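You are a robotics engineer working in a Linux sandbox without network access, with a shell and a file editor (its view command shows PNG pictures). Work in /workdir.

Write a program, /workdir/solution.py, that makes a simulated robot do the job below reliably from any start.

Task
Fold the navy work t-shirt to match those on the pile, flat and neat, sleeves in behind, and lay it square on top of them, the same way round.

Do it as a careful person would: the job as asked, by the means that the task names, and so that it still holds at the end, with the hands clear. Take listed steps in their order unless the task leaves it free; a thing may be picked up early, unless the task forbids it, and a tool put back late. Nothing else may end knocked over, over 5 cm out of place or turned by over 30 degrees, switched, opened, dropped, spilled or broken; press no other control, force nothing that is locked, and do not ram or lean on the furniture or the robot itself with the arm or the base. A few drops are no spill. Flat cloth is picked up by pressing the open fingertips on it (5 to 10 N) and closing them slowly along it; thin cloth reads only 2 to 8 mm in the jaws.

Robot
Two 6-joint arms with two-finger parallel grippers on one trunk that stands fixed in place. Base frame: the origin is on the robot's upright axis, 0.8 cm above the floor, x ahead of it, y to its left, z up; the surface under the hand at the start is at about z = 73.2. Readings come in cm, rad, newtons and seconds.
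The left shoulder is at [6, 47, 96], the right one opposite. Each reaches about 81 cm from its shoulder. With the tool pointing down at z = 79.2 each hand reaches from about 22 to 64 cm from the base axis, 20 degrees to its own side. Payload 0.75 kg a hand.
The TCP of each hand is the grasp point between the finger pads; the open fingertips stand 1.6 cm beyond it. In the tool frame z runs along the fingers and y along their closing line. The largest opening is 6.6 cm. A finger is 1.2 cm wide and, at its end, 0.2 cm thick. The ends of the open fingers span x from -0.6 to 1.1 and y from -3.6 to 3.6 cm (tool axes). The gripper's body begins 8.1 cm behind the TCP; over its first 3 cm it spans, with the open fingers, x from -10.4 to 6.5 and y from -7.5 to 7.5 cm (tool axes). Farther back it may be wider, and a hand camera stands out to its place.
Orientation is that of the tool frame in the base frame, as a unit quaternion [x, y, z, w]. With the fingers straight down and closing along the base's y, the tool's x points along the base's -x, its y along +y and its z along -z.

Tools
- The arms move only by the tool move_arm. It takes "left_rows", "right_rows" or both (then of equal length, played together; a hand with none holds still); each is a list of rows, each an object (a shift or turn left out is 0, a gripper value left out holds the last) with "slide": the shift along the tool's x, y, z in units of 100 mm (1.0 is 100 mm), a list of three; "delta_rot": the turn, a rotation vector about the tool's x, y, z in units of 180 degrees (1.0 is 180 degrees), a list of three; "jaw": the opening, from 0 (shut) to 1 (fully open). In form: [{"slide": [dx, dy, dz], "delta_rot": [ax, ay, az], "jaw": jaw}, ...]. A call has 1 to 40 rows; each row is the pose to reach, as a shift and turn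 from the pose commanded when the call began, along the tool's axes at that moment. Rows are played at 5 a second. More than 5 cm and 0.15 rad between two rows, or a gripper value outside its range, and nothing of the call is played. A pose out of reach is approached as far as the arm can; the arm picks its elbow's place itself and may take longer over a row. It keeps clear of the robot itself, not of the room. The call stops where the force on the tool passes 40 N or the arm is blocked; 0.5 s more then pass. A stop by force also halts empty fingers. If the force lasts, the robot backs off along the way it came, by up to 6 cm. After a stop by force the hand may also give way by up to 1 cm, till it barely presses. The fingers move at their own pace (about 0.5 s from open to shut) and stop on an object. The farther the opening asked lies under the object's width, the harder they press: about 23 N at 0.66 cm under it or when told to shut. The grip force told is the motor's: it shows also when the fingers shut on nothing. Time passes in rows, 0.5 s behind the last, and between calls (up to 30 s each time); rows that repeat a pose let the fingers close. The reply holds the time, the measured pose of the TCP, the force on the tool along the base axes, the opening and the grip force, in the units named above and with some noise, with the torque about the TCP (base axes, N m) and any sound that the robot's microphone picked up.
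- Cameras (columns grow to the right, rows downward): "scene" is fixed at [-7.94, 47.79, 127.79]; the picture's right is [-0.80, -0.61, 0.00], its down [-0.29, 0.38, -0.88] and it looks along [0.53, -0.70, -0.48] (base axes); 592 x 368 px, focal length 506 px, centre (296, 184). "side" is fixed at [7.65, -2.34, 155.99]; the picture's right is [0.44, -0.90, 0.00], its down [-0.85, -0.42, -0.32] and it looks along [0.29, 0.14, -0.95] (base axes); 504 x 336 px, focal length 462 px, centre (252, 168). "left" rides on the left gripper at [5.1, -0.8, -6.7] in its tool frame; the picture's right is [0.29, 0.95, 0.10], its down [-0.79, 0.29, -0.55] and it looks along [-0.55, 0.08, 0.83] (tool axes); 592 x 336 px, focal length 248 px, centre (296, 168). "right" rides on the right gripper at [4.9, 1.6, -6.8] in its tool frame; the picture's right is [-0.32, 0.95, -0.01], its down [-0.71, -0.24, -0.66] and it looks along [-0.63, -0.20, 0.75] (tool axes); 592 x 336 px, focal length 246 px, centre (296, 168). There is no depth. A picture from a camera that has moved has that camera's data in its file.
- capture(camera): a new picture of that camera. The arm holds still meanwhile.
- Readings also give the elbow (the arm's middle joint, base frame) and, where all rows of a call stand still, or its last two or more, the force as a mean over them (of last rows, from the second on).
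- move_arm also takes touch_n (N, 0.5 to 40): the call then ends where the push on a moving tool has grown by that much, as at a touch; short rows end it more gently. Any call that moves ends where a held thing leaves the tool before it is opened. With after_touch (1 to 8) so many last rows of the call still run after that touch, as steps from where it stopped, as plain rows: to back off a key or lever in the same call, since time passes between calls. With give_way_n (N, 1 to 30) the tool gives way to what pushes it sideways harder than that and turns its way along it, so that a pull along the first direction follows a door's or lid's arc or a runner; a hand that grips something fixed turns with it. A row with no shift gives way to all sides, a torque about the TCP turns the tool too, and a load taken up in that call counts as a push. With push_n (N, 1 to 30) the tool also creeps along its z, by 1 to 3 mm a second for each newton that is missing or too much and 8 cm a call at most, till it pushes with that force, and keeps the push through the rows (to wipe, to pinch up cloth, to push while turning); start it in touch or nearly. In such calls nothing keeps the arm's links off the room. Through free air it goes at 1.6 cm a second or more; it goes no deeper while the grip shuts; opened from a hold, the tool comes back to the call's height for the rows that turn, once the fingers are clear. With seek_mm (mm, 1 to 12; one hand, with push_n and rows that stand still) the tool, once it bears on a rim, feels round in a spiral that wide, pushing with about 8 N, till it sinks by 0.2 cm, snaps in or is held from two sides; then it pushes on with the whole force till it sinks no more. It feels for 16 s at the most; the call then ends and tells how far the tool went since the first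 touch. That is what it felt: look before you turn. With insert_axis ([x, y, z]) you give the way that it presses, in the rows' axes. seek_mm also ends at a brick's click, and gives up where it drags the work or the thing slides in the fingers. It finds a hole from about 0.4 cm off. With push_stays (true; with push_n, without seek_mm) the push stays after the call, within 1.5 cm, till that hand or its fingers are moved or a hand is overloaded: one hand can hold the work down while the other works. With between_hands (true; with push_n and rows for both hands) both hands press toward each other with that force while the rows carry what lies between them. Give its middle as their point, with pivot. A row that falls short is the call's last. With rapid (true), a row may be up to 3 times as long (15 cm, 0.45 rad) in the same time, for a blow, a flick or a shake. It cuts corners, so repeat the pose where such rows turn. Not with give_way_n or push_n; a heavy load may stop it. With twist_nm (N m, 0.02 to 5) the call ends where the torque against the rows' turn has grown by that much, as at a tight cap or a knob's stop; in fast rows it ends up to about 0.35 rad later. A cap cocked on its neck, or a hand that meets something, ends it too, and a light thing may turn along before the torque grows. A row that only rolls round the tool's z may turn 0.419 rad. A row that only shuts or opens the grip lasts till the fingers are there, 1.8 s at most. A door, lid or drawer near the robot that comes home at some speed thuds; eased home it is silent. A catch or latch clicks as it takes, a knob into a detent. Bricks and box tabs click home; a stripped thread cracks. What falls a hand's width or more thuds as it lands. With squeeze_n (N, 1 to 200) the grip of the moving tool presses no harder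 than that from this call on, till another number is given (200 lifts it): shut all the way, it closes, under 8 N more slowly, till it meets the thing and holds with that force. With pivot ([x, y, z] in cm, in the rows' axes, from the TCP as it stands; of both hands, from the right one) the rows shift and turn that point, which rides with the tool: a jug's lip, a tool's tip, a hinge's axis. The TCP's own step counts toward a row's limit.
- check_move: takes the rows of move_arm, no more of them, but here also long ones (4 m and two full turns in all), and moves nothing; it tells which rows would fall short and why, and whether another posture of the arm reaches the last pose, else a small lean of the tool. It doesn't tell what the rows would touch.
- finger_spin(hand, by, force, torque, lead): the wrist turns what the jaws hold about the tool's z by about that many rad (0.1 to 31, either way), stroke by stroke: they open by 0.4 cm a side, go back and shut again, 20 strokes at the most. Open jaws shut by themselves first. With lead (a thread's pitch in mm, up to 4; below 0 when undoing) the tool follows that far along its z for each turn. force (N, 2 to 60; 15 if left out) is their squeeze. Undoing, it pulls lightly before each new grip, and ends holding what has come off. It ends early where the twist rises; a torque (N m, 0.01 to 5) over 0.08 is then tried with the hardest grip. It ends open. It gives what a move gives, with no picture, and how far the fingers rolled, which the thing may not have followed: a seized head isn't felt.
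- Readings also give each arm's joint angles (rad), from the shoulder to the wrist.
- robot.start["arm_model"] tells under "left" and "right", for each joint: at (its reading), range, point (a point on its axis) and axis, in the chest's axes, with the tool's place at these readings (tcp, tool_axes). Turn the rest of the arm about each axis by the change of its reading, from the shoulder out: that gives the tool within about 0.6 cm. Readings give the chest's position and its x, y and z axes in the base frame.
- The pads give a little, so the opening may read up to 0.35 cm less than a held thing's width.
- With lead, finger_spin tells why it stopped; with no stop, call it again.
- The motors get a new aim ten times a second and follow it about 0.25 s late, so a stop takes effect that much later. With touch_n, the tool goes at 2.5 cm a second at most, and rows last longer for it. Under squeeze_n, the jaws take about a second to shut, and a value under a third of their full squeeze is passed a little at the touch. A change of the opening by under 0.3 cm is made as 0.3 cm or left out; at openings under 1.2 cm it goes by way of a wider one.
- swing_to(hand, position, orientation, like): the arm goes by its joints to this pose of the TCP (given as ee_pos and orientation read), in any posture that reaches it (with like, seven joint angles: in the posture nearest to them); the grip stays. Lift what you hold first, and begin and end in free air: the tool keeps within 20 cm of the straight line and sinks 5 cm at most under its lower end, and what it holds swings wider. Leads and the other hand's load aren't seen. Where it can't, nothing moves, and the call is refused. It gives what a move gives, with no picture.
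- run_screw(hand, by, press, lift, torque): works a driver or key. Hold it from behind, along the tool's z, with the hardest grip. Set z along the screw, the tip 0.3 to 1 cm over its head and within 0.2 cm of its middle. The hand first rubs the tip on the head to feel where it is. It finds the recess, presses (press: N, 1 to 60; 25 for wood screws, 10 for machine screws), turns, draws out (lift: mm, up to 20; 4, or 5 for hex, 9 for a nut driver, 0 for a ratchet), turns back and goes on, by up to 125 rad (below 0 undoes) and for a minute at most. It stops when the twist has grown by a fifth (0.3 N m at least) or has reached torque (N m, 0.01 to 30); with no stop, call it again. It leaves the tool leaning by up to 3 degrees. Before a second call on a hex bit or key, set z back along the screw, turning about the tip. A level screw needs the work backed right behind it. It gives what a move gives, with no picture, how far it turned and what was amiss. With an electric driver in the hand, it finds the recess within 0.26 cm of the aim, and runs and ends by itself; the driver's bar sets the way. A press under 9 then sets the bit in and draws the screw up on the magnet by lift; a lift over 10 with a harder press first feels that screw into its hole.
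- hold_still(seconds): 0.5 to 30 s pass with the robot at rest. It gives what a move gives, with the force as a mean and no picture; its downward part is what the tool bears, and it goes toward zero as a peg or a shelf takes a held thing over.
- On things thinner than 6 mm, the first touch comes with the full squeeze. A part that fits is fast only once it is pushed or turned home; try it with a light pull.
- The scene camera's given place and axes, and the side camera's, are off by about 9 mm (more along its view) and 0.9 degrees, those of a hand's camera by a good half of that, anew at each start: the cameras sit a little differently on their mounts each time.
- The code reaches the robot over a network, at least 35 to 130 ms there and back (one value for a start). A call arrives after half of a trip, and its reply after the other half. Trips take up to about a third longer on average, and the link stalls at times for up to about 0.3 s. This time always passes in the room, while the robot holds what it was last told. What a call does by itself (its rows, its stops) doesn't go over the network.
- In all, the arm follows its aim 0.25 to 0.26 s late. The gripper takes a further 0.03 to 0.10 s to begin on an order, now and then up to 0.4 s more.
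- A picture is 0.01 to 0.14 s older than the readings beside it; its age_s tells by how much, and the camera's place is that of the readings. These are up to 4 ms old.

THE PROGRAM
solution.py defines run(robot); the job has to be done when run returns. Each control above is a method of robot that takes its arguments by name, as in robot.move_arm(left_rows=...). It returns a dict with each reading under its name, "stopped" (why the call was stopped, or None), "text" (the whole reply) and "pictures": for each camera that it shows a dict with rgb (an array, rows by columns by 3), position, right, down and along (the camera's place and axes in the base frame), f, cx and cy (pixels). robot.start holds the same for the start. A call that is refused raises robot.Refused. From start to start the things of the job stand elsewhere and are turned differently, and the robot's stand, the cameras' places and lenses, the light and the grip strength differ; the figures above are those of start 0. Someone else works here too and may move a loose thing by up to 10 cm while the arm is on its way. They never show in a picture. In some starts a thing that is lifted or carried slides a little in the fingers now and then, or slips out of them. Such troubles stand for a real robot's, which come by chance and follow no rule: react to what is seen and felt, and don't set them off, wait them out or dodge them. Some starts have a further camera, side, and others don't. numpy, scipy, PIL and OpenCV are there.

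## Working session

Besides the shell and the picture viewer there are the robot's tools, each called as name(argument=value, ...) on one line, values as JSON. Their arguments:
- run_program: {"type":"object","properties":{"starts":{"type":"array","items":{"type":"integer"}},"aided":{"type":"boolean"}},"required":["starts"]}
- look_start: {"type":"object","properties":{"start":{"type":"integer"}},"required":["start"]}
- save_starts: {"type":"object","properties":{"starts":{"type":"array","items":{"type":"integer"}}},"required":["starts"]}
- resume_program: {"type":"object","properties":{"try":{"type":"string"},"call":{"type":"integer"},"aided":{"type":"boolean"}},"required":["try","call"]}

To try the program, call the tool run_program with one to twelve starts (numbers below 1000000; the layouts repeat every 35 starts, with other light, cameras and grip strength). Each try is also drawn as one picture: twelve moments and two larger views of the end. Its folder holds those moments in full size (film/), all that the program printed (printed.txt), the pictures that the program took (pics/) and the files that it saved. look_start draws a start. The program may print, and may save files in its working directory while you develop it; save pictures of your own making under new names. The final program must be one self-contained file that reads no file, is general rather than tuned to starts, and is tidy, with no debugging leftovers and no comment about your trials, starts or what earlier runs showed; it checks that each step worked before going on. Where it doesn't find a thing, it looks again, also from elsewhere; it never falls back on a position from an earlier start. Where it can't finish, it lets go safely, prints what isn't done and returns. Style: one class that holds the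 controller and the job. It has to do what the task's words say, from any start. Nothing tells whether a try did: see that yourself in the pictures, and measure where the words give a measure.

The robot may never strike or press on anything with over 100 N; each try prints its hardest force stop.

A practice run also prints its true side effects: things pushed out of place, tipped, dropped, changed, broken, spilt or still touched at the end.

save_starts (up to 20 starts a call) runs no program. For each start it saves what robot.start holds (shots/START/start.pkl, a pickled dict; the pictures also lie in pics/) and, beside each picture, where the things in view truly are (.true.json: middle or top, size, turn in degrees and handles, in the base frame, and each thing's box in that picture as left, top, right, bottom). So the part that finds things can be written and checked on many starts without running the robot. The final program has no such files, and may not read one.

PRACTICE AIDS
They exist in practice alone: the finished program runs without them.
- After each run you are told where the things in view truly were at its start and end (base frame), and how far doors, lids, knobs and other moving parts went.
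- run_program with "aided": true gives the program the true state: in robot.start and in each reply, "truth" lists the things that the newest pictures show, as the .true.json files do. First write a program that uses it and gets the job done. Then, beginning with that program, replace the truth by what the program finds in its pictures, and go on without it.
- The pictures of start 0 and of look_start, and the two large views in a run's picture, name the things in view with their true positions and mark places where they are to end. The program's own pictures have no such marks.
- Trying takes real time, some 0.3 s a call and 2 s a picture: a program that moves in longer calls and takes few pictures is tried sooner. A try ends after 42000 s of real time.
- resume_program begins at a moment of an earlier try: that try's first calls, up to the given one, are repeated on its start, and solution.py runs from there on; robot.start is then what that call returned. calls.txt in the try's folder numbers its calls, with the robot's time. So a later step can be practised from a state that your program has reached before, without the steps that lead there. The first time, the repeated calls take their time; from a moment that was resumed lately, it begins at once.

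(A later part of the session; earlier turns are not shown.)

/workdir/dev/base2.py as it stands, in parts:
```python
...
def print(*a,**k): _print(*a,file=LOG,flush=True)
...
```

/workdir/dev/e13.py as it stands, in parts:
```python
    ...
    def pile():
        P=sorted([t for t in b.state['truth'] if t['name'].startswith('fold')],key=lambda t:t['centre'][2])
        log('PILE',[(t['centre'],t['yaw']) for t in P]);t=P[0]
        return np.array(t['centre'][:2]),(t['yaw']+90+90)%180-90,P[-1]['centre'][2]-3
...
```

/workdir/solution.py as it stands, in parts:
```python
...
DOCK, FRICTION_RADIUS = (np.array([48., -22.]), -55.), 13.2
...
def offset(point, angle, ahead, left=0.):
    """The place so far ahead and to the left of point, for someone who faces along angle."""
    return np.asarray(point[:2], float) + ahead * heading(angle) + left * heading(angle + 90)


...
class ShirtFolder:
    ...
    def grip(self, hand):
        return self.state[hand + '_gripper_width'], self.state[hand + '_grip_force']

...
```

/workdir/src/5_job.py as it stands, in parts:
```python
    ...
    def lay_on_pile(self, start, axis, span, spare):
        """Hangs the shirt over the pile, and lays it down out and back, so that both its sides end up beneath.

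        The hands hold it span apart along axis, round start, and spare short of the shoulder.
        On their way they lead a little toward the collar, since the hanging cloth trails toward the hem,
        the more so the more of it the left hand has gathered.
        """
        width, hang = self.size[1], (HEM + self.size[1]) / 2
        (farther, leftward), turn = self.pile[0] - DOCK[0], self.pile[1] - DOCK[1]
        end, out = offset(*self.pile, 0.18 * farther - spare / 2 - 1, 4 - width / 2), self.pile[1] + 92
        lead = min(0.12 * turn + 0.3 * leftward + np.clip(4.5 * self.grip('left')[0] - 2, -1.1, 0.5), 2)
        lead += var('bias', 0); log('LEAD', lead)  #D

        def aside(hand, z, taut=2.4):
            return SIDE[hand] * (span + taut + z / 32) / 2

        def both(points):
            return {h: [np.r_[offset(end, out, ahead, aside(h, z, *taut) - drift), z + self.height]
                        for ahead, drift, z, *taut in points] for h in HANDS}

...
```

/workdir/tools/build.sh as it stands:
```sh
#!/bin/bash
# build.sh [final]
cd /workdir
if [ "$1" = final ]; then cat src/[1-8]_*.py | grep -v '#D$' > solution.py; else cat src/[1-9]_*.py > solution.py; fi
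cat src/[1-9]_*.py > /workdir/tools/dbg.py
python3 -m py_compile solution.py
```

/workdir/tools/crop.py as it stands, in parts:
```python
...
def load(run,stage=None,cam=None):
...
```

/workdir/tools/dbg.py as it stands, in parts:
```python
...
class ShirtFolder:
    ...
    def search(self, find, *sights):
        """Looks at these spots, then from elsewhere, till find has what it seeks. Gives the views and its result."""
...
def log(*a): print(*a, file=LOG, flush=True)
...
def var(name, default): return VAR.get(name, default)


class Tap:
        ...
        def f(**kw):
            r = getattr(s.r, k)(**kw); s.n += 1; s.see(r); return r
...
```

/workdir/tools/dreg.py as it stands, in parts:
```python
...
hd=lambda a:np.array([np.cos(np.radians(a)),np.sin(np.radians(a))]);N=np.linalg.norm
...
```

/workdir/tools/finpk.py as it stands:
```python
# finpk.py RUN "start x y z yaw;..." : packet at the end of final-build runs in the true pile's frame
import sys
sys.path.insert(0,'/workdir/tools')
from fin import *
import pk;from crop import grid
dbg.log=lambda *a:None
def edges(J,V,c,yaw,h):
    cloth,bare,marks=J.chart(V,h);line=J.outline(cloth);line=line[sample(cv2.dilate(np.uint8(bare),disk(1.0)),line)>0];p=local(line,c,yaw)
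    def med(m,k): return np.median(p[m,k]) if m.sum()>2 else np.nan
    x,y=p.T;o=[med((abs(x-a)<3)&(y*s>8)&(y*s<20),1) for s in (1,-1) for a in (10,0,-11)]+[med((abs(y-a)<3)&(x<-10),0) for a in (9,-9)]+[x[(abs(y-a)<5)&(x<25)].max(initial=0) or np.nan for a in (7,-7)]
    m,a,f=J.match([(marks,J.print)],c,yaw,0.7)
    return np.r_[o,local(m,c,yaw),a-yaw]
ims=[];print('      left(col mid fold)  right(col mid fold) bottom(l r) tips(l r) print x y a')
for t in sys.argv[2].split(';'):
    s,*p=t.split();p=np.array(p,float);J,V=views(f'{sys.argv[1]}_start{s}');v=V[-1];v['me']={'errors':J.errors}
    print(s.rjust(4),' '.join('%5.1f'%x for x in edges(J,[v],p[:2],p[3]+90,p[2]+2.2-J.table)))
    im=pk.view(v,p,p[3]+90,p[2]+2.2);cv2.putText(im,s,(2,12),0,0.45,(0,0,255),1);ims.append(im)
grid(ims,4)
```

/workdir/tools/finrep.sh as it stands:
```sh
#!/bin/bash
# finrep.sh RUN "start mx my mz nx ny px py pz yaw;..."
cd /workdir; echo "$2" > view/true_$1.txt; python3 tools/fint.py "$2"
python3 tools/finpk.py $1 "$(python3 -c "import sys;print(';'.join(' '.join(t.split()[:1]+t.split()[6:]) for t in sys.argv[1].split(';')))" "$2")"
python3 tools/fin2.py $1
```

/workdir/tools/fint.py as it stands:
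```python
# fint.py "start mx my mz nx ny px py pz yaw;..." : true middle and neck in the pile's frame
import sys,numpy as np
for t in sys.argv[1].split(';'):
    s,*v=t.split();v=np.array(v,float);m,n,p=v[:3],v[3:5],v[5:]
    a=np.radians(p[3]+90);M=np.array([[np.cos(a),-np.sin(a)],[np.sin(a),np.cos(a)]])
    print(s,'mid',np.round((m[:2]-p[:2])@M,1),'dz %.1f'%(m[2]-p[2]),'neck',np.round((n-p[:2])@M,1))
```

View /workdir/view/a.png

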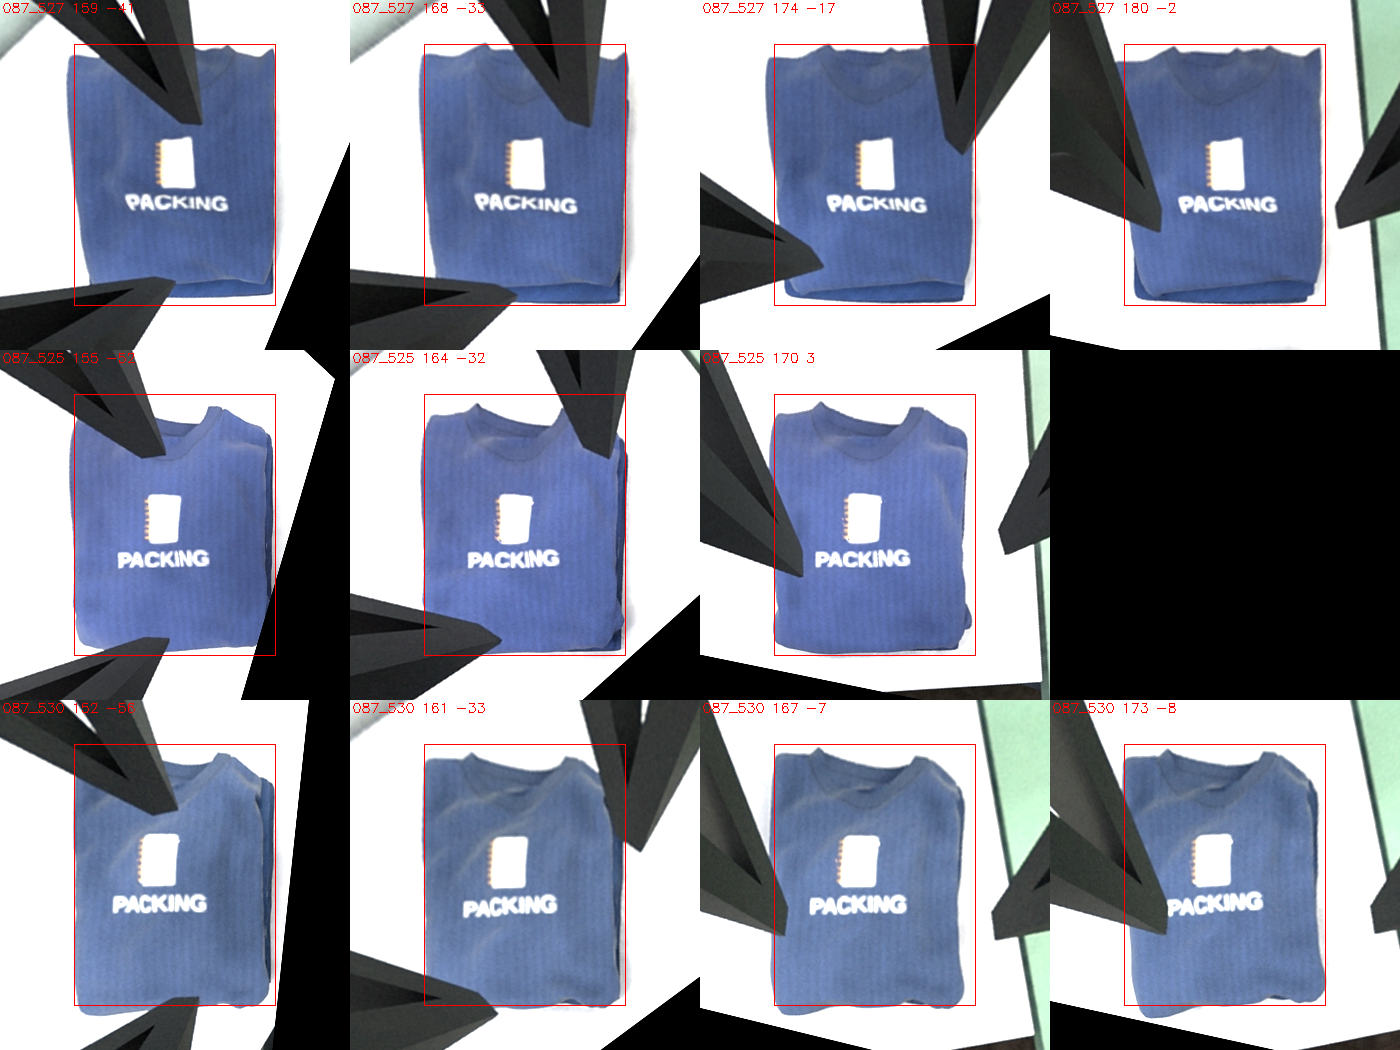

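```bash
cd /workdir && python3 tools/fint.py "$(cat view/true_087.txt)" | sed -E 's/mid|neck|dz [0-9.]+|[][]//g' >> view/true82.txt; cat > tools/dreg9.py <<'E'
import sys;sys.argv=['',"081"]
from dreg import *
import pickle
O=pickle.load(open('/workdir/view/fin2.pkl','rb'));T={int(r[0]):r[1:] for r in np.loadtxt('/workdir/view/true82.txt')}
X=[[f['dx']-48,f['dy']+22,f['da']+55,f['pw'],f['shp'],y['cx'],y['cy'],y['nx'],y['ny']] for f,y in zip(F,Y)]
for r,o in O.items():
    u=hd(o['pose'][1]);X.append([*(o['dock'][0]-(48,-22)),o['dock'][1]+55,(o['pose'][0]-o['w0'])@u,(o['sh']-o['pose'][0])@u,*T[int(r[-3:])]])
X=np.array(X);print(len(X),X.mean(0),X.std(0));Z=X-X.mean(0);print(np.corrcoef(X.T)[:5,:5])
for k,n in enumerate('cx cy nx ny'.split()):
    A=Z[:,:5];P=np.linalg.pinv(A);v=Z[:,5+k];c=P@v;s=np.std(v-A@c)*1.07
    print(n,'%.2f -> %.2f'%(v.std(),s),*['%s %.2f±%.2f'%p for p in zip('dx dy da pw shp'.split(),c,s*N(P,axis=1))])
E
cd tools; python3 dreg9.py
```

```text
48 [-1.16 -0.03  3.69 18.26  9.53 -1.34 -0.04 17.28  0.18] [1.77 1.1  3.25 0.87 0.94 0.89 0.37 0.87 0.8 ]
[[ 1.    0.07  0.73  0.17 -0.17]
 [ 0.07  1.    0.04  0.04 -0.17]
 [ 0.73  0.04  1.    0.17 -0.32]
 [ 0.17  0.04  0.17  1.   -0.58]
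 [-0.17 -0.17 -0.32 -0.58  1.  ]]
cx 0.89 -> 0.78 dx -0.14±0.10 dy 0.16±0.10 da 0.21±0.05 pw 0.03±0.16 shp 0.17±0.16
cy 0.37 -> 0.38 dx -0.00±0.05 dy 0.08±0.05 da -0.01±0.03 pw 0.09±0.08 shp 0.02±0.08
nx 0.87 -> 0.85 dx -0.13±0.10 dy 0.15±0.11 da 0.14±0.06 pw 0.25±0.18 shp 0.21±0.17
ny 0.80 -> 0.82 dx 0.06±0.10 dy -0.05±0.11 da -0.09±0.06 pw -0.03±0.17 shp -0.01±0.17
```

```bash
cd /workdir/tools && cat > dreg10.py <<'E'
import sys;sys.argv=['',"080","081","086"]
from dreg import *
import pickle
def fit(n,v,A,ks):
    v=np.array(v);A=np.array(A);m=v.mean();v=v-m;A=A-A.mean(0);P=np.linalg.pinv(A);c=P@v;s=np.sqrt(np.sum((v-A@c)**2)/(len(v)-A.shape[1]-1))
    print('%-6s %.2f %.2f -> %.2f'%(n,m,v.std(),s),*['%s %.2f±%.2f'%p for p in zip(ks.split(),c,s*N(P,axis=1))])
O=pickle.load(open('/workdir/view/fin2.pkl','rb'));T={int(r[0]):r[1:] for r in np.loadtxt('/workdir/view/true82.txt')}
A=[[*(o['dock'][0]-(48,-22)),o['dock'][1]+55] for o in O.values()];I=np.array([o['ins'][0] for o in O.values()]);t=np.array([T[int(r[-3:])] for r in O])
for n,v in dict(miss=I[:,:2].mean(1),px=I[:,3],pa=I[:,5],cx=t[:,0],nx=t[:,2],d=t[:,0]-I[:,:2].mean(1)).items():fit(n,v,A,'dx dy da')
A=[]
for (r,s),f in zip(names,F):
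    L=float(re.search(r'^LEAD (.*)',open(f'/workdir/runs/{r}_start{s}/log.txt').read(),re.M)[1]);A.append([f['dx'],f['dy'],f['da'],L,f['wL']])
for n,g in dict(left=lambda y:(y['tLx']+y['bLx'])/2,right=lambda y:(y['tRx']+y['bRx'])/2,cx=lambda y:y['cx'],nx=lambda y:y['nx'],ny=lambda y:y['ny']).items():fit(n,[g(y) for y in Y],A,'dx dy da lead wL')
for k in('ex','ea'):fit(k,[f[k] for f in F],A,'dx dy da lead wL')
E
python3 dreg10.py
```

```text
miss   -0.42 0.71 -> 0.70 dx -0.11±0.10 dy 0.16±0.11 da 0.09±0.06
px     1.80 0.88 -> 0.85 dx -0.02±0.12 dy 0.21±0.13 da 0.10±0.07
pa     -0.47 2.23 -> 2.29 dx 0.40±0.33 dy -0.23±0.35 da -0.09±0.18
cx     -1.34 0.84 -> 0.76 dx -0.13±0.11 dy 0.20±0.12 da 0.16±0.06
nx     17.39 0.81 -> 0.79 dx -0.08±0.11 dy 0.25±0.12 da 0.08±0.06
d      -0.92 0.55 -> 0.54 dx -0.02±0.08 dy 0.04±0.08 da 0.07±0.04
left   -0.94 1.38 -> 1.12 dx 0.07±0.14 dy -0.07±0.16 da 0.09±0.08 lead 0.56±0.15 wL -6.94±3.11
right  -1.30 0.55 -> 0.59 dx -0.03±0.07 dy -0.10±0.08 da 0.03±0.04 lead 0.00±0.08 wL -0.22±1.63
cx     -1.39 1.00 -> 0.83 dx -0.02±0.10 dy -0.00±0.12 da 0.10±0.06 lead 0.40±0.11 wL -5.39±2.30
nx     16.95 0.94 -> 0.89 dx -0.04±0.11 dy -0.04±0.13 da 0.08±0.06 lead 0.27±0.12 wL -4.50±2.46
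ny     -0.00 1.20 -> 1.13 dx 0.05±0.14 dy 0.07±0.16 da -0.06±0.08 lead -0.44±0.15 wL 4.79±3.13
ex     -0.46 0.43 -> 0.44 dx 0.02±0.06 dy 0.01±0.06 da 0.01±0.03 lead 0.09±0.06 wL -0.62±1.22
ea     -0.43 1.17 -> 0.84 dx -0.47±0.11 dy -0.41±0.12 da 0.02±0.06 lead 0.12±0.11 wL -2.63±2.35
```

```bash
cd /workdir && python3 - <<'E'
p='src/5_job.py';s=open(p).read()
old=s[s.index("        (farther, leftward), turn ="):s.index("        lead += var(")]
new="""        farther, turn = self.pile[0][0] - DOCK[0][0], self.pile[1] - DOCK[1]
        end, out = offset(*self.pile, 0.2 * farther - 0.08 * turn - spare / 2 - 0.4, 4 - width / 2), self.pile[1] + 92
        lead = np.clip(5.5 * self.grip('left')[0] - 2, -0.7, 1.1)
"""
s=s.replace(old,new);open(p,'w').write(s)
E
grep -h "^LEAD" runs/081_*/log.txt | awk '{s+=$2}END{print "mean lead 081",s/NR}'; grep -h "PINCH sides 0 {'left" runs/08[016]_*/log.txt | sed -E 's/.*\(([0-9.]+),.*/\1/' | awk '{s+=$1}END{print "mean wL",s/NR,"new lead",5.5*s/NR-2,"old",4.5*s/NR-2+0.44}'
tools/build.sh final && awk 'length>120' solution.py; diff old/final_087.py solution.py; cp solution.py old/final_089.py; cp -r src old/src_089
```

```text
mean lead 081 0.296109
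mean wL 0.384444 new lead 0.114444 old 0.17
942,944c942,944
<         (farther, leftward), turn = self.pile[0] - DOCK[0], self.pile[1] - DOCK[1]
<         end, out = offset(*self.pile, 0.18 * farther - spare / 2 - 1, 4 - width / 2), self.pile[1] + 92
<         lead = min(0.12 * turn + 0.3 * leftward + np.clip(4.5 * self.grip('left')[0] - 2, -1.1, 0.5), 2)
---
>         farther, turn = self.pile[0][0] - DOCK[0][0], self.pile[1] - DOCK[1]
>         end, out = offset(*self.pile, 0.2 * farther - 0.08 * turn - spare / 2 - 0.4, 4 - width / 2), self.pile[1] + 92
>         lead = np.clip(5.5 * self.grip('left')[0] - 2, -0.7, 1.1)
```

run_program(starts=[532,533,534,535,536,537,538,539,540,541,542,543])

```text
start 532: the program ran to its end; ended at 240 s after 143 calls; force stops 0; side effects: none; picture: runs/089_start532/film.png
truly, at the start (base frame, cm): navy work t-shirt middle [35.0, -2.2, 75.6], its own corners (two of the hem, then the upper outer ends) [[19.8, -14.7, 74.1], [22.4, 14.9, 74.3], [45.5, 19.7, 74.4], [34.4, -21.2, 76.3]], the middle of its top edge [48.6, -0.6, 74.7], 32% lying open; folded work t-shirt middle [44.0, -50.1, 76.8], turned -86.0 degrees; folded work t-shirt middle [44.5, -50.1, 74.8], turned -89.0 degrees
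truly, at the end (base frame, cm): navy work t-shirt middle [42.8, -51.2, 79.1], its own corners (two of the hem, then the upper outer ends) [[54.7, -47.2, 78.4], [54.5, -53.6, 78.0], [51.2, -51.9, 79.3], [49.8, -57.0, 78.1]], the middle of its top edge [60.9, -49.5, 78.0], 29% lying open; folded work t-shirt middle [44.1, -51.2, 76.8], turned -88.0 degrees; folded work t-shirt middle [44.5, -51.0, 74.8], turned -90.0 degrees; punch comb middle [57.1, 57.8, 77.5], turned -97.0 degrees; punch comb middle [57.7, 62.6, 77.6], turned -97.0 degrees

start 533: the program ran to its end; ended at 243 s after 146 calls; force stops 0; side effects: none; picture: runs/089_start533/film.png
truly, at the start (base frame, cm): navy work t-shirt middle [42.5, -7.3, 75.0], its own corners (two of the hem, then the upper outer ends) [[26.3, -18.4, 73.5], [31.5, 10.8, 73.7], [54.9, 13.5, 73.7], [40.2, -26.3, 75.7]], the middle of its top edge [56.2, -7.0, 74.1], 32% lying open; folded work t-shirt middle [51.4, -47.4, 76.2], turned -81.0 degrees; folded work t-shirt middle [51.7, -47.9, 74.2], turned -84.0 degrees
truly, at the end (base frame, cm): navy work t-shirt middle [50.3, -49.8, 78.4], its own corners (two of the hem, then the upper outer ends) [[59.8, -49.0, 78.5], [63.4, -52.2, 78.2], [58.0, -46.3, 78.4], [57.2, -56.8, 77.9]], the middle of its top edge [68.9, -45.9, 77.4], 29% lying open; folded work t-shirt middle [51.0, -48.9, 76.2], turned -82.0 degrees; folded work t-shirt middle [51.9, -49.0, 74.2], turned -85.0 degrees; punch comb middle [57.7, 58.0, 76.8], turned -96.0 degrees; punch comb middle [58.2, 62.7, 76.9], turned -96.0 degrees

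start 534: the program ran to its end; ended at 242 s after 152 calls; force stops 0; side effects: none; picture: runs/089_start534/film.png
truly, at the start (base frame, cm): navy work t-shirt middle [41.7, 12.8, 75.6], its own corners (two of the hem, then the upper outer ends) [[34.5, -5.5, 74.1], [22.4, 21.6, 74.4], [40.2, 37.0, 74.4], [50.4, -4.1, 76.3]], the middle of its top edge [52.8, 20.8, 74.8], 32% lying open
truly, at the end (base frame, cm): navy work t-shirt middle [51.2, -34.6, 79.0], its own corners (two of the hem, then the upper outer ends) [[61.8, -32.2, 78.0], [64.7, -36.2, 78.1], [59.5, -30.3, 78.8], [58.6, -38.7, 77.9]], the middle of its top edge [69.9, -32.0, 78.0], 29% lying open; folded work t-shirt middle [52.0, -34.4, 76.9], turned -81.0 degrees; folded work t-shirt middle [52.9, -34.8, 74.8], turned -84.0 degrees

start 535: the program ran to its end; ended at 264 s after 150 calls; force stops 0; side effects: none; picture: runs/089_start535/film.png
truly, at the start (base frame, cm): navy work t-shirt middle [38.0, 1.0, 75.7], its own corners (two of the hem, then the upper outer ends) [[20.6, -8.1, 74.1], [29.1, 20.3, 74.4], [52.7, 20.4, 74.4], [33.6, -17.5, 76.4]], the middle of its top edge [51.6, -0.2, 74.8], 31% lying open; folded work t-shirt middle [43.2, -44.3, 76.9], turned -94.0 degrees; folded work t-shirt middle [43.7, -45.5, 74.9], turned -96.0 degrees
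truly, at the end (base frame, cm): navy work t-shirt middle [40.4, -43.2, 79.2], its own corners (two of the hem, then the upper outer ends) [[46.1, -46.0, 80.1], [51.3, -47.6, 79.7], [53.6, -46.5, 78.4], [46.0, -49.7, 78.0]], the middle of its top edge [59.3, -46.6, 78.0], 29% lying open; folded work t-shirt middle [42.8, -43.1, 76.9], turned -95.0 degrees; folded work t-shirt middle [43.2, -44.4, 74.9], turned -97.0 degrees; punch comb middle [47.7, 62.3, 77.5], turned -91.0 degrees
The shirt is not neatly folded on the pile: it stands out beyond the pile.

start 536: the program ran to its end; ended at 264 s after 148 calls; force stops 0; side effects: none; picture: runs/089_start536/film.png
truly, at the start (base frame, cm): navy work t-shirt middle [36.4, -6.4, 76.1], its own corners (two of the hem, then the upper outer ends) [[24.3, -21.9, 74.5], [20.4, 7.5, 74.8], [41.8, 17.3, 74.8], [40.0, -25.1, 76.8]], the middle of its top edge [49.3, -1.9, 75.2], 32% lying open; folded work t-shirt middle [45.8, -52.3, 77.3], turned -92.0 degrees
truly, at the end (base frame, cm): navy work t-shirt middle [45.1, -54.3, 79.5], its own corners (two of the hem, then the upper outer ends) [[58.0, -51.9, 78.6], [57.0, -57.8, 78.4], [53.1, -52.2, 79.2], [53.3, -61.3, 78.8]], the middle of its top edge [63.1, -54.1, 78.4], 28% lying open; folded work t-shirt middle [45.5, -53.9, 77.3], turned -92.0 degrees; punch comb middle [50.4, 56.1, 77.9], turned -93.0 degrees; folded work t-shirt middle [46.6, -54.3, 75.3], turned -94.0 degrees; punch comb middle [50.7, 60.9, 78.0], turned -93.0 degrees; punch comb middle [50.9, 65.7, 78.0], turned -93.0 degrees; punch comb middle [51.2, 70.5, 78.1], turned -93.0 degrees

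start 537: the program ran to its end; ended at 247 s after 137 calls; force stops 0; side effects: none; picture: runs/089_start537/film.png
truly, at the start (base frame, cm): navy work t-shirt middle [41.7, 0.4, 75.0], its own corners (two of the hem, then the upper outer ends) [[32.4, -17.0, 73.4], [23.7, 11.4, 73.7], [43.1, 24.6, 73.7], [48.4, -17.5, 75.7]], the middle of its top edge [53.7, 6.9, 74.1], 32% lying open; folded work t-shirt middle [46.7, -46.5, 76.2], turned -65.0 degrees; folded work t-shirt middle [47.2, -47.5, 74.2], turned -68.0 degrees
truly, at the end (base frame, cm): navy work t-shirt middle [47.1, -46.9, 78.4], its own corners (two of the hem, then the upper outer ends) [[57.2, -41.2, 77.3], [60.8, -48.8, 78.2], [54.5, -42.6, 79.5], [55.5, -49.1, 77.3]], the middle of its top edge [62.7, -39.3, 77.3], 28% lying open; folded work t-shirt middle [47.4, -46.9, 76.2], turned -67.0 degrees; folded work t-shirt middle [47.6, -47.7, 74.2], turned -70.0 degrees; punch comb middle [45.0, 63.7, 76.8], turned -86.0 degrees; punch comb middle [44.7, 68.4, 76.9], turned -86.0 degrees; punch comb middle [44.4, 73.2, 76.9], turned -86.0 degrees

start 538: the program ran to its end; ended at 239 s after 145 calls; force stops 0; side effects: none; picture: runs/089_start538/film.png
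truly, at the start (base frame, cm): navy work t-shirt middle [49.2, 9.0, 76.3], its own corners (two of the hem, then the upper outer ends) [[35.7, -5.3, 74.8], [34.6, 24.4, 75.0], [56.9, 32.0, 75.0], [51.0, -10.0, 77.0]], the middle of its top edge [62.5, 12.3, 75.4], 32% lying open
truly, at the end (base frame, cm): navy work t-shirt middle [58.5, -33.4, 79.7], its own corners (two of the hem, then the upper outer ends) [[69.8, -31.6, 79.1], [68.2, -38.4, 79.2], [65.9, -29.0, 80.5], [64.3, -38.7, 79.2]], the middle of its top edge [77.8, -36.0, 78.2], 30% lying open; folded work t-shirt middle [58.8, -34.2, 77.5], turned -97.0 degrees; folded work t-shirt middle [59.8, -35.5, 75.5], turned -98.0 degrees

start 539: the program ran to its end; ended at 245 s after 149 calls; force stops 0; side effects: none; picture: runs/089_start539/film.png
truly, at the start (base frame, cm): navy work t-shirt middle [43.5, 10.1, 75.4], its own corners (two of the hem, then the upper outer ends) [[25.8, 1.6, 73.9], [35.4, 29.7, 74.1], [58.9, 28.9, 74.1], [38.5, -8.3, 76.1]], the middle of its top edge [57.1, 8.4, 74.5], 32% lying open; folded work t-shirt middle [50.0, -34.2, 76.6], turned -86.0 degrees; folded work t-shirt middle [50.5, -34.2, 74.6], turned -89.0 degrees
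truly, at the end (base frame, cm): navy work t-shirt middle [48.5, -34.0, 78.7], its own corners (two of the hem, then the upper outer ends) [[58.7, -29.7, 78.0], [61.1, -36.3, 77.9], [55.6, -29.1, 79.1], [56.4, -38.9, 77.7]], the middle of its top edge [67.0, -33.0, 77.8], 29% lying open; folded work t-shirt middle [49.4, -33.8, 76.6], turned -86.0 degrees; folded work t-shirt middle [50.5, -33.8, 74.6], turned -89.0 degrees

start 540: the program ran to its end; ended at 247 s after 147 calls; force stops 0; side effects: none; picture: runs/089_start540/film.png
truly, at the start (base frame, cm): navy work t-shirt middle [44.0, 1.8, 74.9], its own corners (two of the hem, then the upper outer ends) [[30.9, -12.8, 73.4], [29.1, 16.8, 73.6], [51.2, 25.0, 73.6], [46.3, -17.1, 75.6]], the middle of its top edge [57.3, 5.4, 74.0], 32% lying open
truly, at the end (base frame, cm): navy work t-shirt middle [51.9, -39.8, 78.3], its own corners (two of the hem, then the upper outer ends) [[63.2, -35.5, 77.6], [63.2, -42.8, 77.3], [59.2, -39.8, 77.7], [59.5, -44.1, 77.2]], the middle of its top edge [70.5, -42.2, 77.3], 29% lying open; folded work t-shirt middle [52.3, -39.6, 76.1], turned -94.0 degrees; folded work t-shirt middle [53.5, -41.2, 74.1], turned -93.0 degrees

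start 541: the program ran to its end; ended at 253 s after 152 calls; force stops 0; side effects: none; picture: runs/089_start541/film.png
truly, at the start (base frame, cm): navy work t-shirt middle [41.8, 6.7, 76.1], its own corners (two of the hem, then the upper outer ends) [[31.0, -9.8, 74.5], [24.8, 19.3, 74.8], [45.4, 30.7, 74.8], [46.9, -11.7, 76.8]], the middle of its top edge [54.3, 12.2, 75.2], 32% lying open; folded work t-shirt middle [40.6, -34.7, 77.3], turned -85.0 degrees; folded work t-shirt middle [41.1, -34.8, 75.3], turned -87.0 degrees
truly, at the end (base frame, cm): navy work t-shirt middle [38.2, -34.2, 79.7], its own corners (two of the hem, then the upper outer ends) [[48.1, -35.7, 78.7], [51.5, -37.3, 79.4], [48.2, -31.6, 79.0], [42.9, -39.2, 79.4]], the middle of its top edge [56.8, -30.7, 78.5], 28% lying open; folded work t-shirt middle [39.9, -33.8, 77.3], turned -82.0 degrees; folded work t-shirt middle [40.3, -33.6, 75.3], turned -85.0 degrees

start 542: the program ran to its end; ended at 247 s after 152 calls; force stops 0; side effects: none; picture: runs/089_start542/film.png
truly, at the start (base frame, cm): navy work t-shirt middle [47.4, 21.2, 76.5], its own corners (two of the hem, then the upper outer ends) [[34.6, 6.3, 74.9], [32.1, 35.9, 75.2], [54.0, 44.6, 75.2], [50.1, 2.3, 77.2]], the middle of its top edge [60.5, 25.1, 75.6], 32% lying open; folded work t-shirt middle [53.8, -30.8, 77.7], turned -87.0 degrees
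truly, at the end (base frame, cm): navy work t-shirt middle [52.2, -32.5, 79.8], its own corners (two of the hem, then the upper outer ends) [[63.3, -30.6, 79.7], [64.7, -36.5, 79.9], [59.7, -29.1, 80.4], [59.1, -37.8, 79.3]], the middle of its top edge [71.0, -30.4, 78.8], 29% lying open; folded work t-shirt middle [54.1, -32.8, 77.7], turned -88.0 degrees; folded work t-shirt middle [55.7, -34.0, 75.6], turned -89.0 degrees

start 543: the program ran to its end; ended at 259 s after 147 calls; force stops 0; side effects: none; picture: runs/089_start543/film.png
truly, at the start (base frame, cm): navy work t-shirt middle [40.7, 5.9, 74.9], its own corners (two of the hem, then the upper outer ends) [[26.6, -7.8, 73.4], [26.7, 21.9, 73.6], [49.3, 28.6, 73.6], [41.7, -13.1, 75.6]], the middle of its top edge [54.1, 8.6, 74.0], 32% lying open
truly, at the end (base frame, cm): navy work t-shirt middle [45.3, -43.9, 78.3], its own corners (two of the hem, then the upper outer ends) [[54.7, -43.0, 77.7], [57.2, -48.6, 78.8], [54.2, -43.6, 78.9], [52.4, -50.6, 77.3]], the middle of its top edge [64.8, -43.1, 77.3], 29% lying open; folded work t-shirt middle [46.9, -43.8, 76.1], turned -91.0 degrees; folded work t-shirt middle [47.8, -44.4, 74.1], turned -92.0 degrees
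```

save_starts(starts=[532,533,534,535,536,537,538,539,540,541,542,543])

```text
shots/532: start.pkl, pics/000_scene.true.json, pics/000_right.true.json, pics/000_left.true.json, pics/000_side.true.json
shots/533: start.pkl, pics/000_scene.true.json, pics/000_right.true.json, pics/000_left.true.json, pics/000_side.true.json
shots/534: start.pkl, pics/000_scene.true.json, pics/000_right.true.json, pics/000_left.true.json, pics/000_side.true.json
shots/535: start.pkl, pics/000_scene.true.json, pics/000_right.true.json, pics/000_left.true.json, pics/000_side.true.json
shots/536: start.pkl, pics/000_scene.true.json, pics/000_right.true.json, pics/000_left.true.json, pics/000_side.true.json
shots/537: start.pkl, pics/000_scene.true.json, pics/000_right.true.json, pics/000_left.true.json, pics/000_side.true.json
shots/538: start.pkl, pics/000_scene.true.json, pics/000_right.true.json, pics/000_left.true.json, pics/000_side.true.json
shots/539: start.pkl, pics/000_scene.true.json, pics/000_right.true.json, pics/000_left.true.json, pics/000_side.true.json
shots/540: start.pkl, pics/000_scene.true.json, pics/000_right.true.json, pics/000_left.true.json, pics/000_side.true.json
shots/541: start.pkl, pics/000_scene.true.json, pics/000_right.true.json, pics/000_left.true.json, pics/000_side.true.json
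shots/542: start.pkl, pics/000_scene.true.json, pics/000_right.true.json, pics/000_left.true.json, pics/000_side.true.json
shots/543: start.pkl, pics/000_scene.true.json, pics/000_right.true.json, pics/000_left.true.json, pics/000_side.true.json
```

```bash
cd /workdir; tools/finrep.sh 089 "532 42.8 -51.2 79.1 60.9 -49.5 44.1 -51.2 76.8 -88;533 50.3 -49.8 78.4 68.9 -45.9 51 -48.9 76.2 -82;534 51.2 -34.6 79 69.9 -32 52 -34.4 76.9 -81;535 40.4 -43.2 79.2 59.3 -46.6 42.8 -43.1 76.9 -95;536 45.1 -54.3 79.5 63.1 -54.1 45.5 -53.9 77.3 -92;537 47.1 -46.9 78.4 62.7 -39.3 47.4 -46.9 76.2 -67;538 58.5 -33.4 79.7 77.8 -36 58.8 -34.2 77.5 -97;539 48.5 -34 78.7 67 -33 49.4 -33.8 76.6 -86;540 51.9 -39.8 78.3 70.5 -42.2 52.3 -39.6 76.1 -94;541 38.2 -34.2 79.7 56.8 -30.7 39.9 -33.8 77.3 -82;542 52.2 -32.5 79.8 71 -30.4 54.1 -32.8 77.7 -88;543 45.3 -43.9 78.3 64.8 -43.1 46.9 -43.8 76.1 -91"
```

```text
532 mid [-1.3  0. ] dz 2.3 neck [16.8  1.1]
533 mid [-0.8 -0.8] dz 2.2 neck [18.1  0.5]
534 mid [-0.8 -0.1] dz 2.1 neck [18.1 -0.4]
535 mid [-2.4 -0.3] dz 2.3 neck [16.7 -2. ]
536 mid [-0.4 -0.4] dz 2.2 neck [17.6  0.4]
537 mid [-0.3  0.1] dz 2.2 neck [17.1  1. ]
538 mid [-0.4  0.8] dz 2.2 neck [19.1  0.5]
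539 mid [-0.9 -0.1] dz 2.1 neck [17.6 -0.4]
540 mid [-0.4 -0.2] dz 2.2 neck [18.3 -1.3]
541 mid [-1.7 -0.2] dz 2.4 neck [17.2  0.7]
542 mid [-1.9  0.4] dz 2.1 neck [17.   1.8]
543 mid [-1.6 -0.1] dz 2.2 neck [17.9  1. ]
      left(col mid fold)  right(col mid fold) bottom(l r) tips(l r) print x y a
 532   nan  13.7  13.6 -13.9 -13.2 -13.5 -18.3 -18.2  16.7  17.8   1.9   1.4   7.0
 533   nan  13.1  13.1 -13.1 -13.4 -14.0 -18.2 -17.6  18.3  18.5   2.2   0.9   0.9
 534  13.9   nan  13.4 -13.7 -13.7 -13.9 -18.1 -17.8  18.4  17.4   1.8  -0.1   2.4
 535  13.1   nan  13.7 -15.6 -13.7 -13.3 -18.6 -18.7  18.2  16.9   1.6  -0.2  -4.1
 536   nan  13.3  13.1 -13.7 -13.7 -13.7 -17.6 -18.0  17.7  17.9   1.9   1.2  -0.5
 537   nan  13.0  12.6 -14.2 -13.8 -14.1 -17.9 -19.0   nan  16.6   1.0   0.4   1.3
 538  14.5  14.6  13.8 -14.5 -14.3 -13.9 -17.2 -17.5  18.6  19.3   4.7   1.2   0.8
 539  13.7  13.6  13.0 -14.5 -13.9 -13.5 -18.1 -18.1  17.8  17.5   1.6   0.0  -1.5
 540  14.6   nan  13.9 -13.0 -13.3 -14.2 -17.6 -17.7  17.9  18.0   2.1   0.1   0.8
 541  12.4   nan  12.7 -14.7 -14.0 -13.7 -18.2 -18.8  17.9  17.8   1.3   1.2   5.4
 542  14.7   nan  14.2 -12.7 -13.2 -13.7 -20.0 -18.6  16.7  16.3   1.0   2.1   1.4
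 543   nan  14.2  13.8 -13.3 -13.2 -14.0   nan -16.7  19.4  19.9   2.7   1.6   3.9
start size edge L | sh(print frame) w0 | dock | bottom top beyond px py pa miss
532  35.9  27.7  19.3  28.1 |   9.6 -13.4 -18.6 -11.8 |   1.6   0.3  10.0 | -17.9  17.1   0.9   1.7   2.4   2.8  -0.4 |
533  36.2  27.9  19.5  27.6 |   8.7 -13.5 -18.6 -11.0 |  -0.8   1.4  -2.4 | -17.9  18.1   1.4   2.1   1.3   1.4   0.1 |
534  34.5  27.4  18.1  26.6 |   8.3 -13.6 -18.2 -11.4 |  -3.9   0.7   2.5 | -16.9  17.8   1.9   1.8   0.6   1.0   0.4 |
535  36.4  27.8  17.2  28.2 |  10.1 -13.6 -18.0 -11.4 |   0.5  -0.1   8.4 | -21.2  17.5   3.1   1.6   0.7  -2.8  -1.8 |
536  35.7  27.6  16.7  27.3 |   8.9 -13.4 -18.4 -11.6 |  -2.6   0.3   1.3 | -17.0  17.2   0.8   1.8   1.6   1.0   0.1 |
537  35.6  27.6  17.7  26.8 |   8.7 -13.4 -18.0 -11.7 |   1.9   0.8   7.1 | -17.0  17.1   1.6   2.1   1.8   2.6   0.1 |
538  36.5  28.0  26.8  30.1 |   9.4 -13.9 -20.5 -11.6 |  -1.6  -0.5   1.2 | -17.7  18.5   1.2   3.4   2.0  -0.9   0.4 |
539  35.3  27.6  18.3  27.5 |   8.8 -12.7 -18.7 -11.2 |  -2.5   0.5   5.6 | -17.8  17.7   1.3   1.7   0.8  -1.5  -0.0 |
540  36.2  27.8  20.2  27.8 |   9.4 -13.6 -18.3 -11.6 |  -1.8   0.1   2.2 | -16.6  18.2   1.6   2.3  -0.3  -0.7   0.8 |
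541  35.8  28.0  17.2  26.3 |   8.6 -13.7 -17.6 -11.6 |  -0.8   1.1   3.9 | -17.3  17.9   1.1   1.4   2.0   1.6   0.3 |
542  36.1  27.8  22.8  28.5 |  10.2 -13.7 -18.2 -11.8 |  -1.2   1.3   1.6 | -19.3  17.4   1.7   1.1   2.6   1.5  -1.0 |
543  35.6  27.7  19.7  28.3 |   8.5 -13.8 -19.6 -11.4 |  -2.0   1.4   1.9 | -18.7  18.0   1.2   1.9   1.9   0.4  -0.4 |
```

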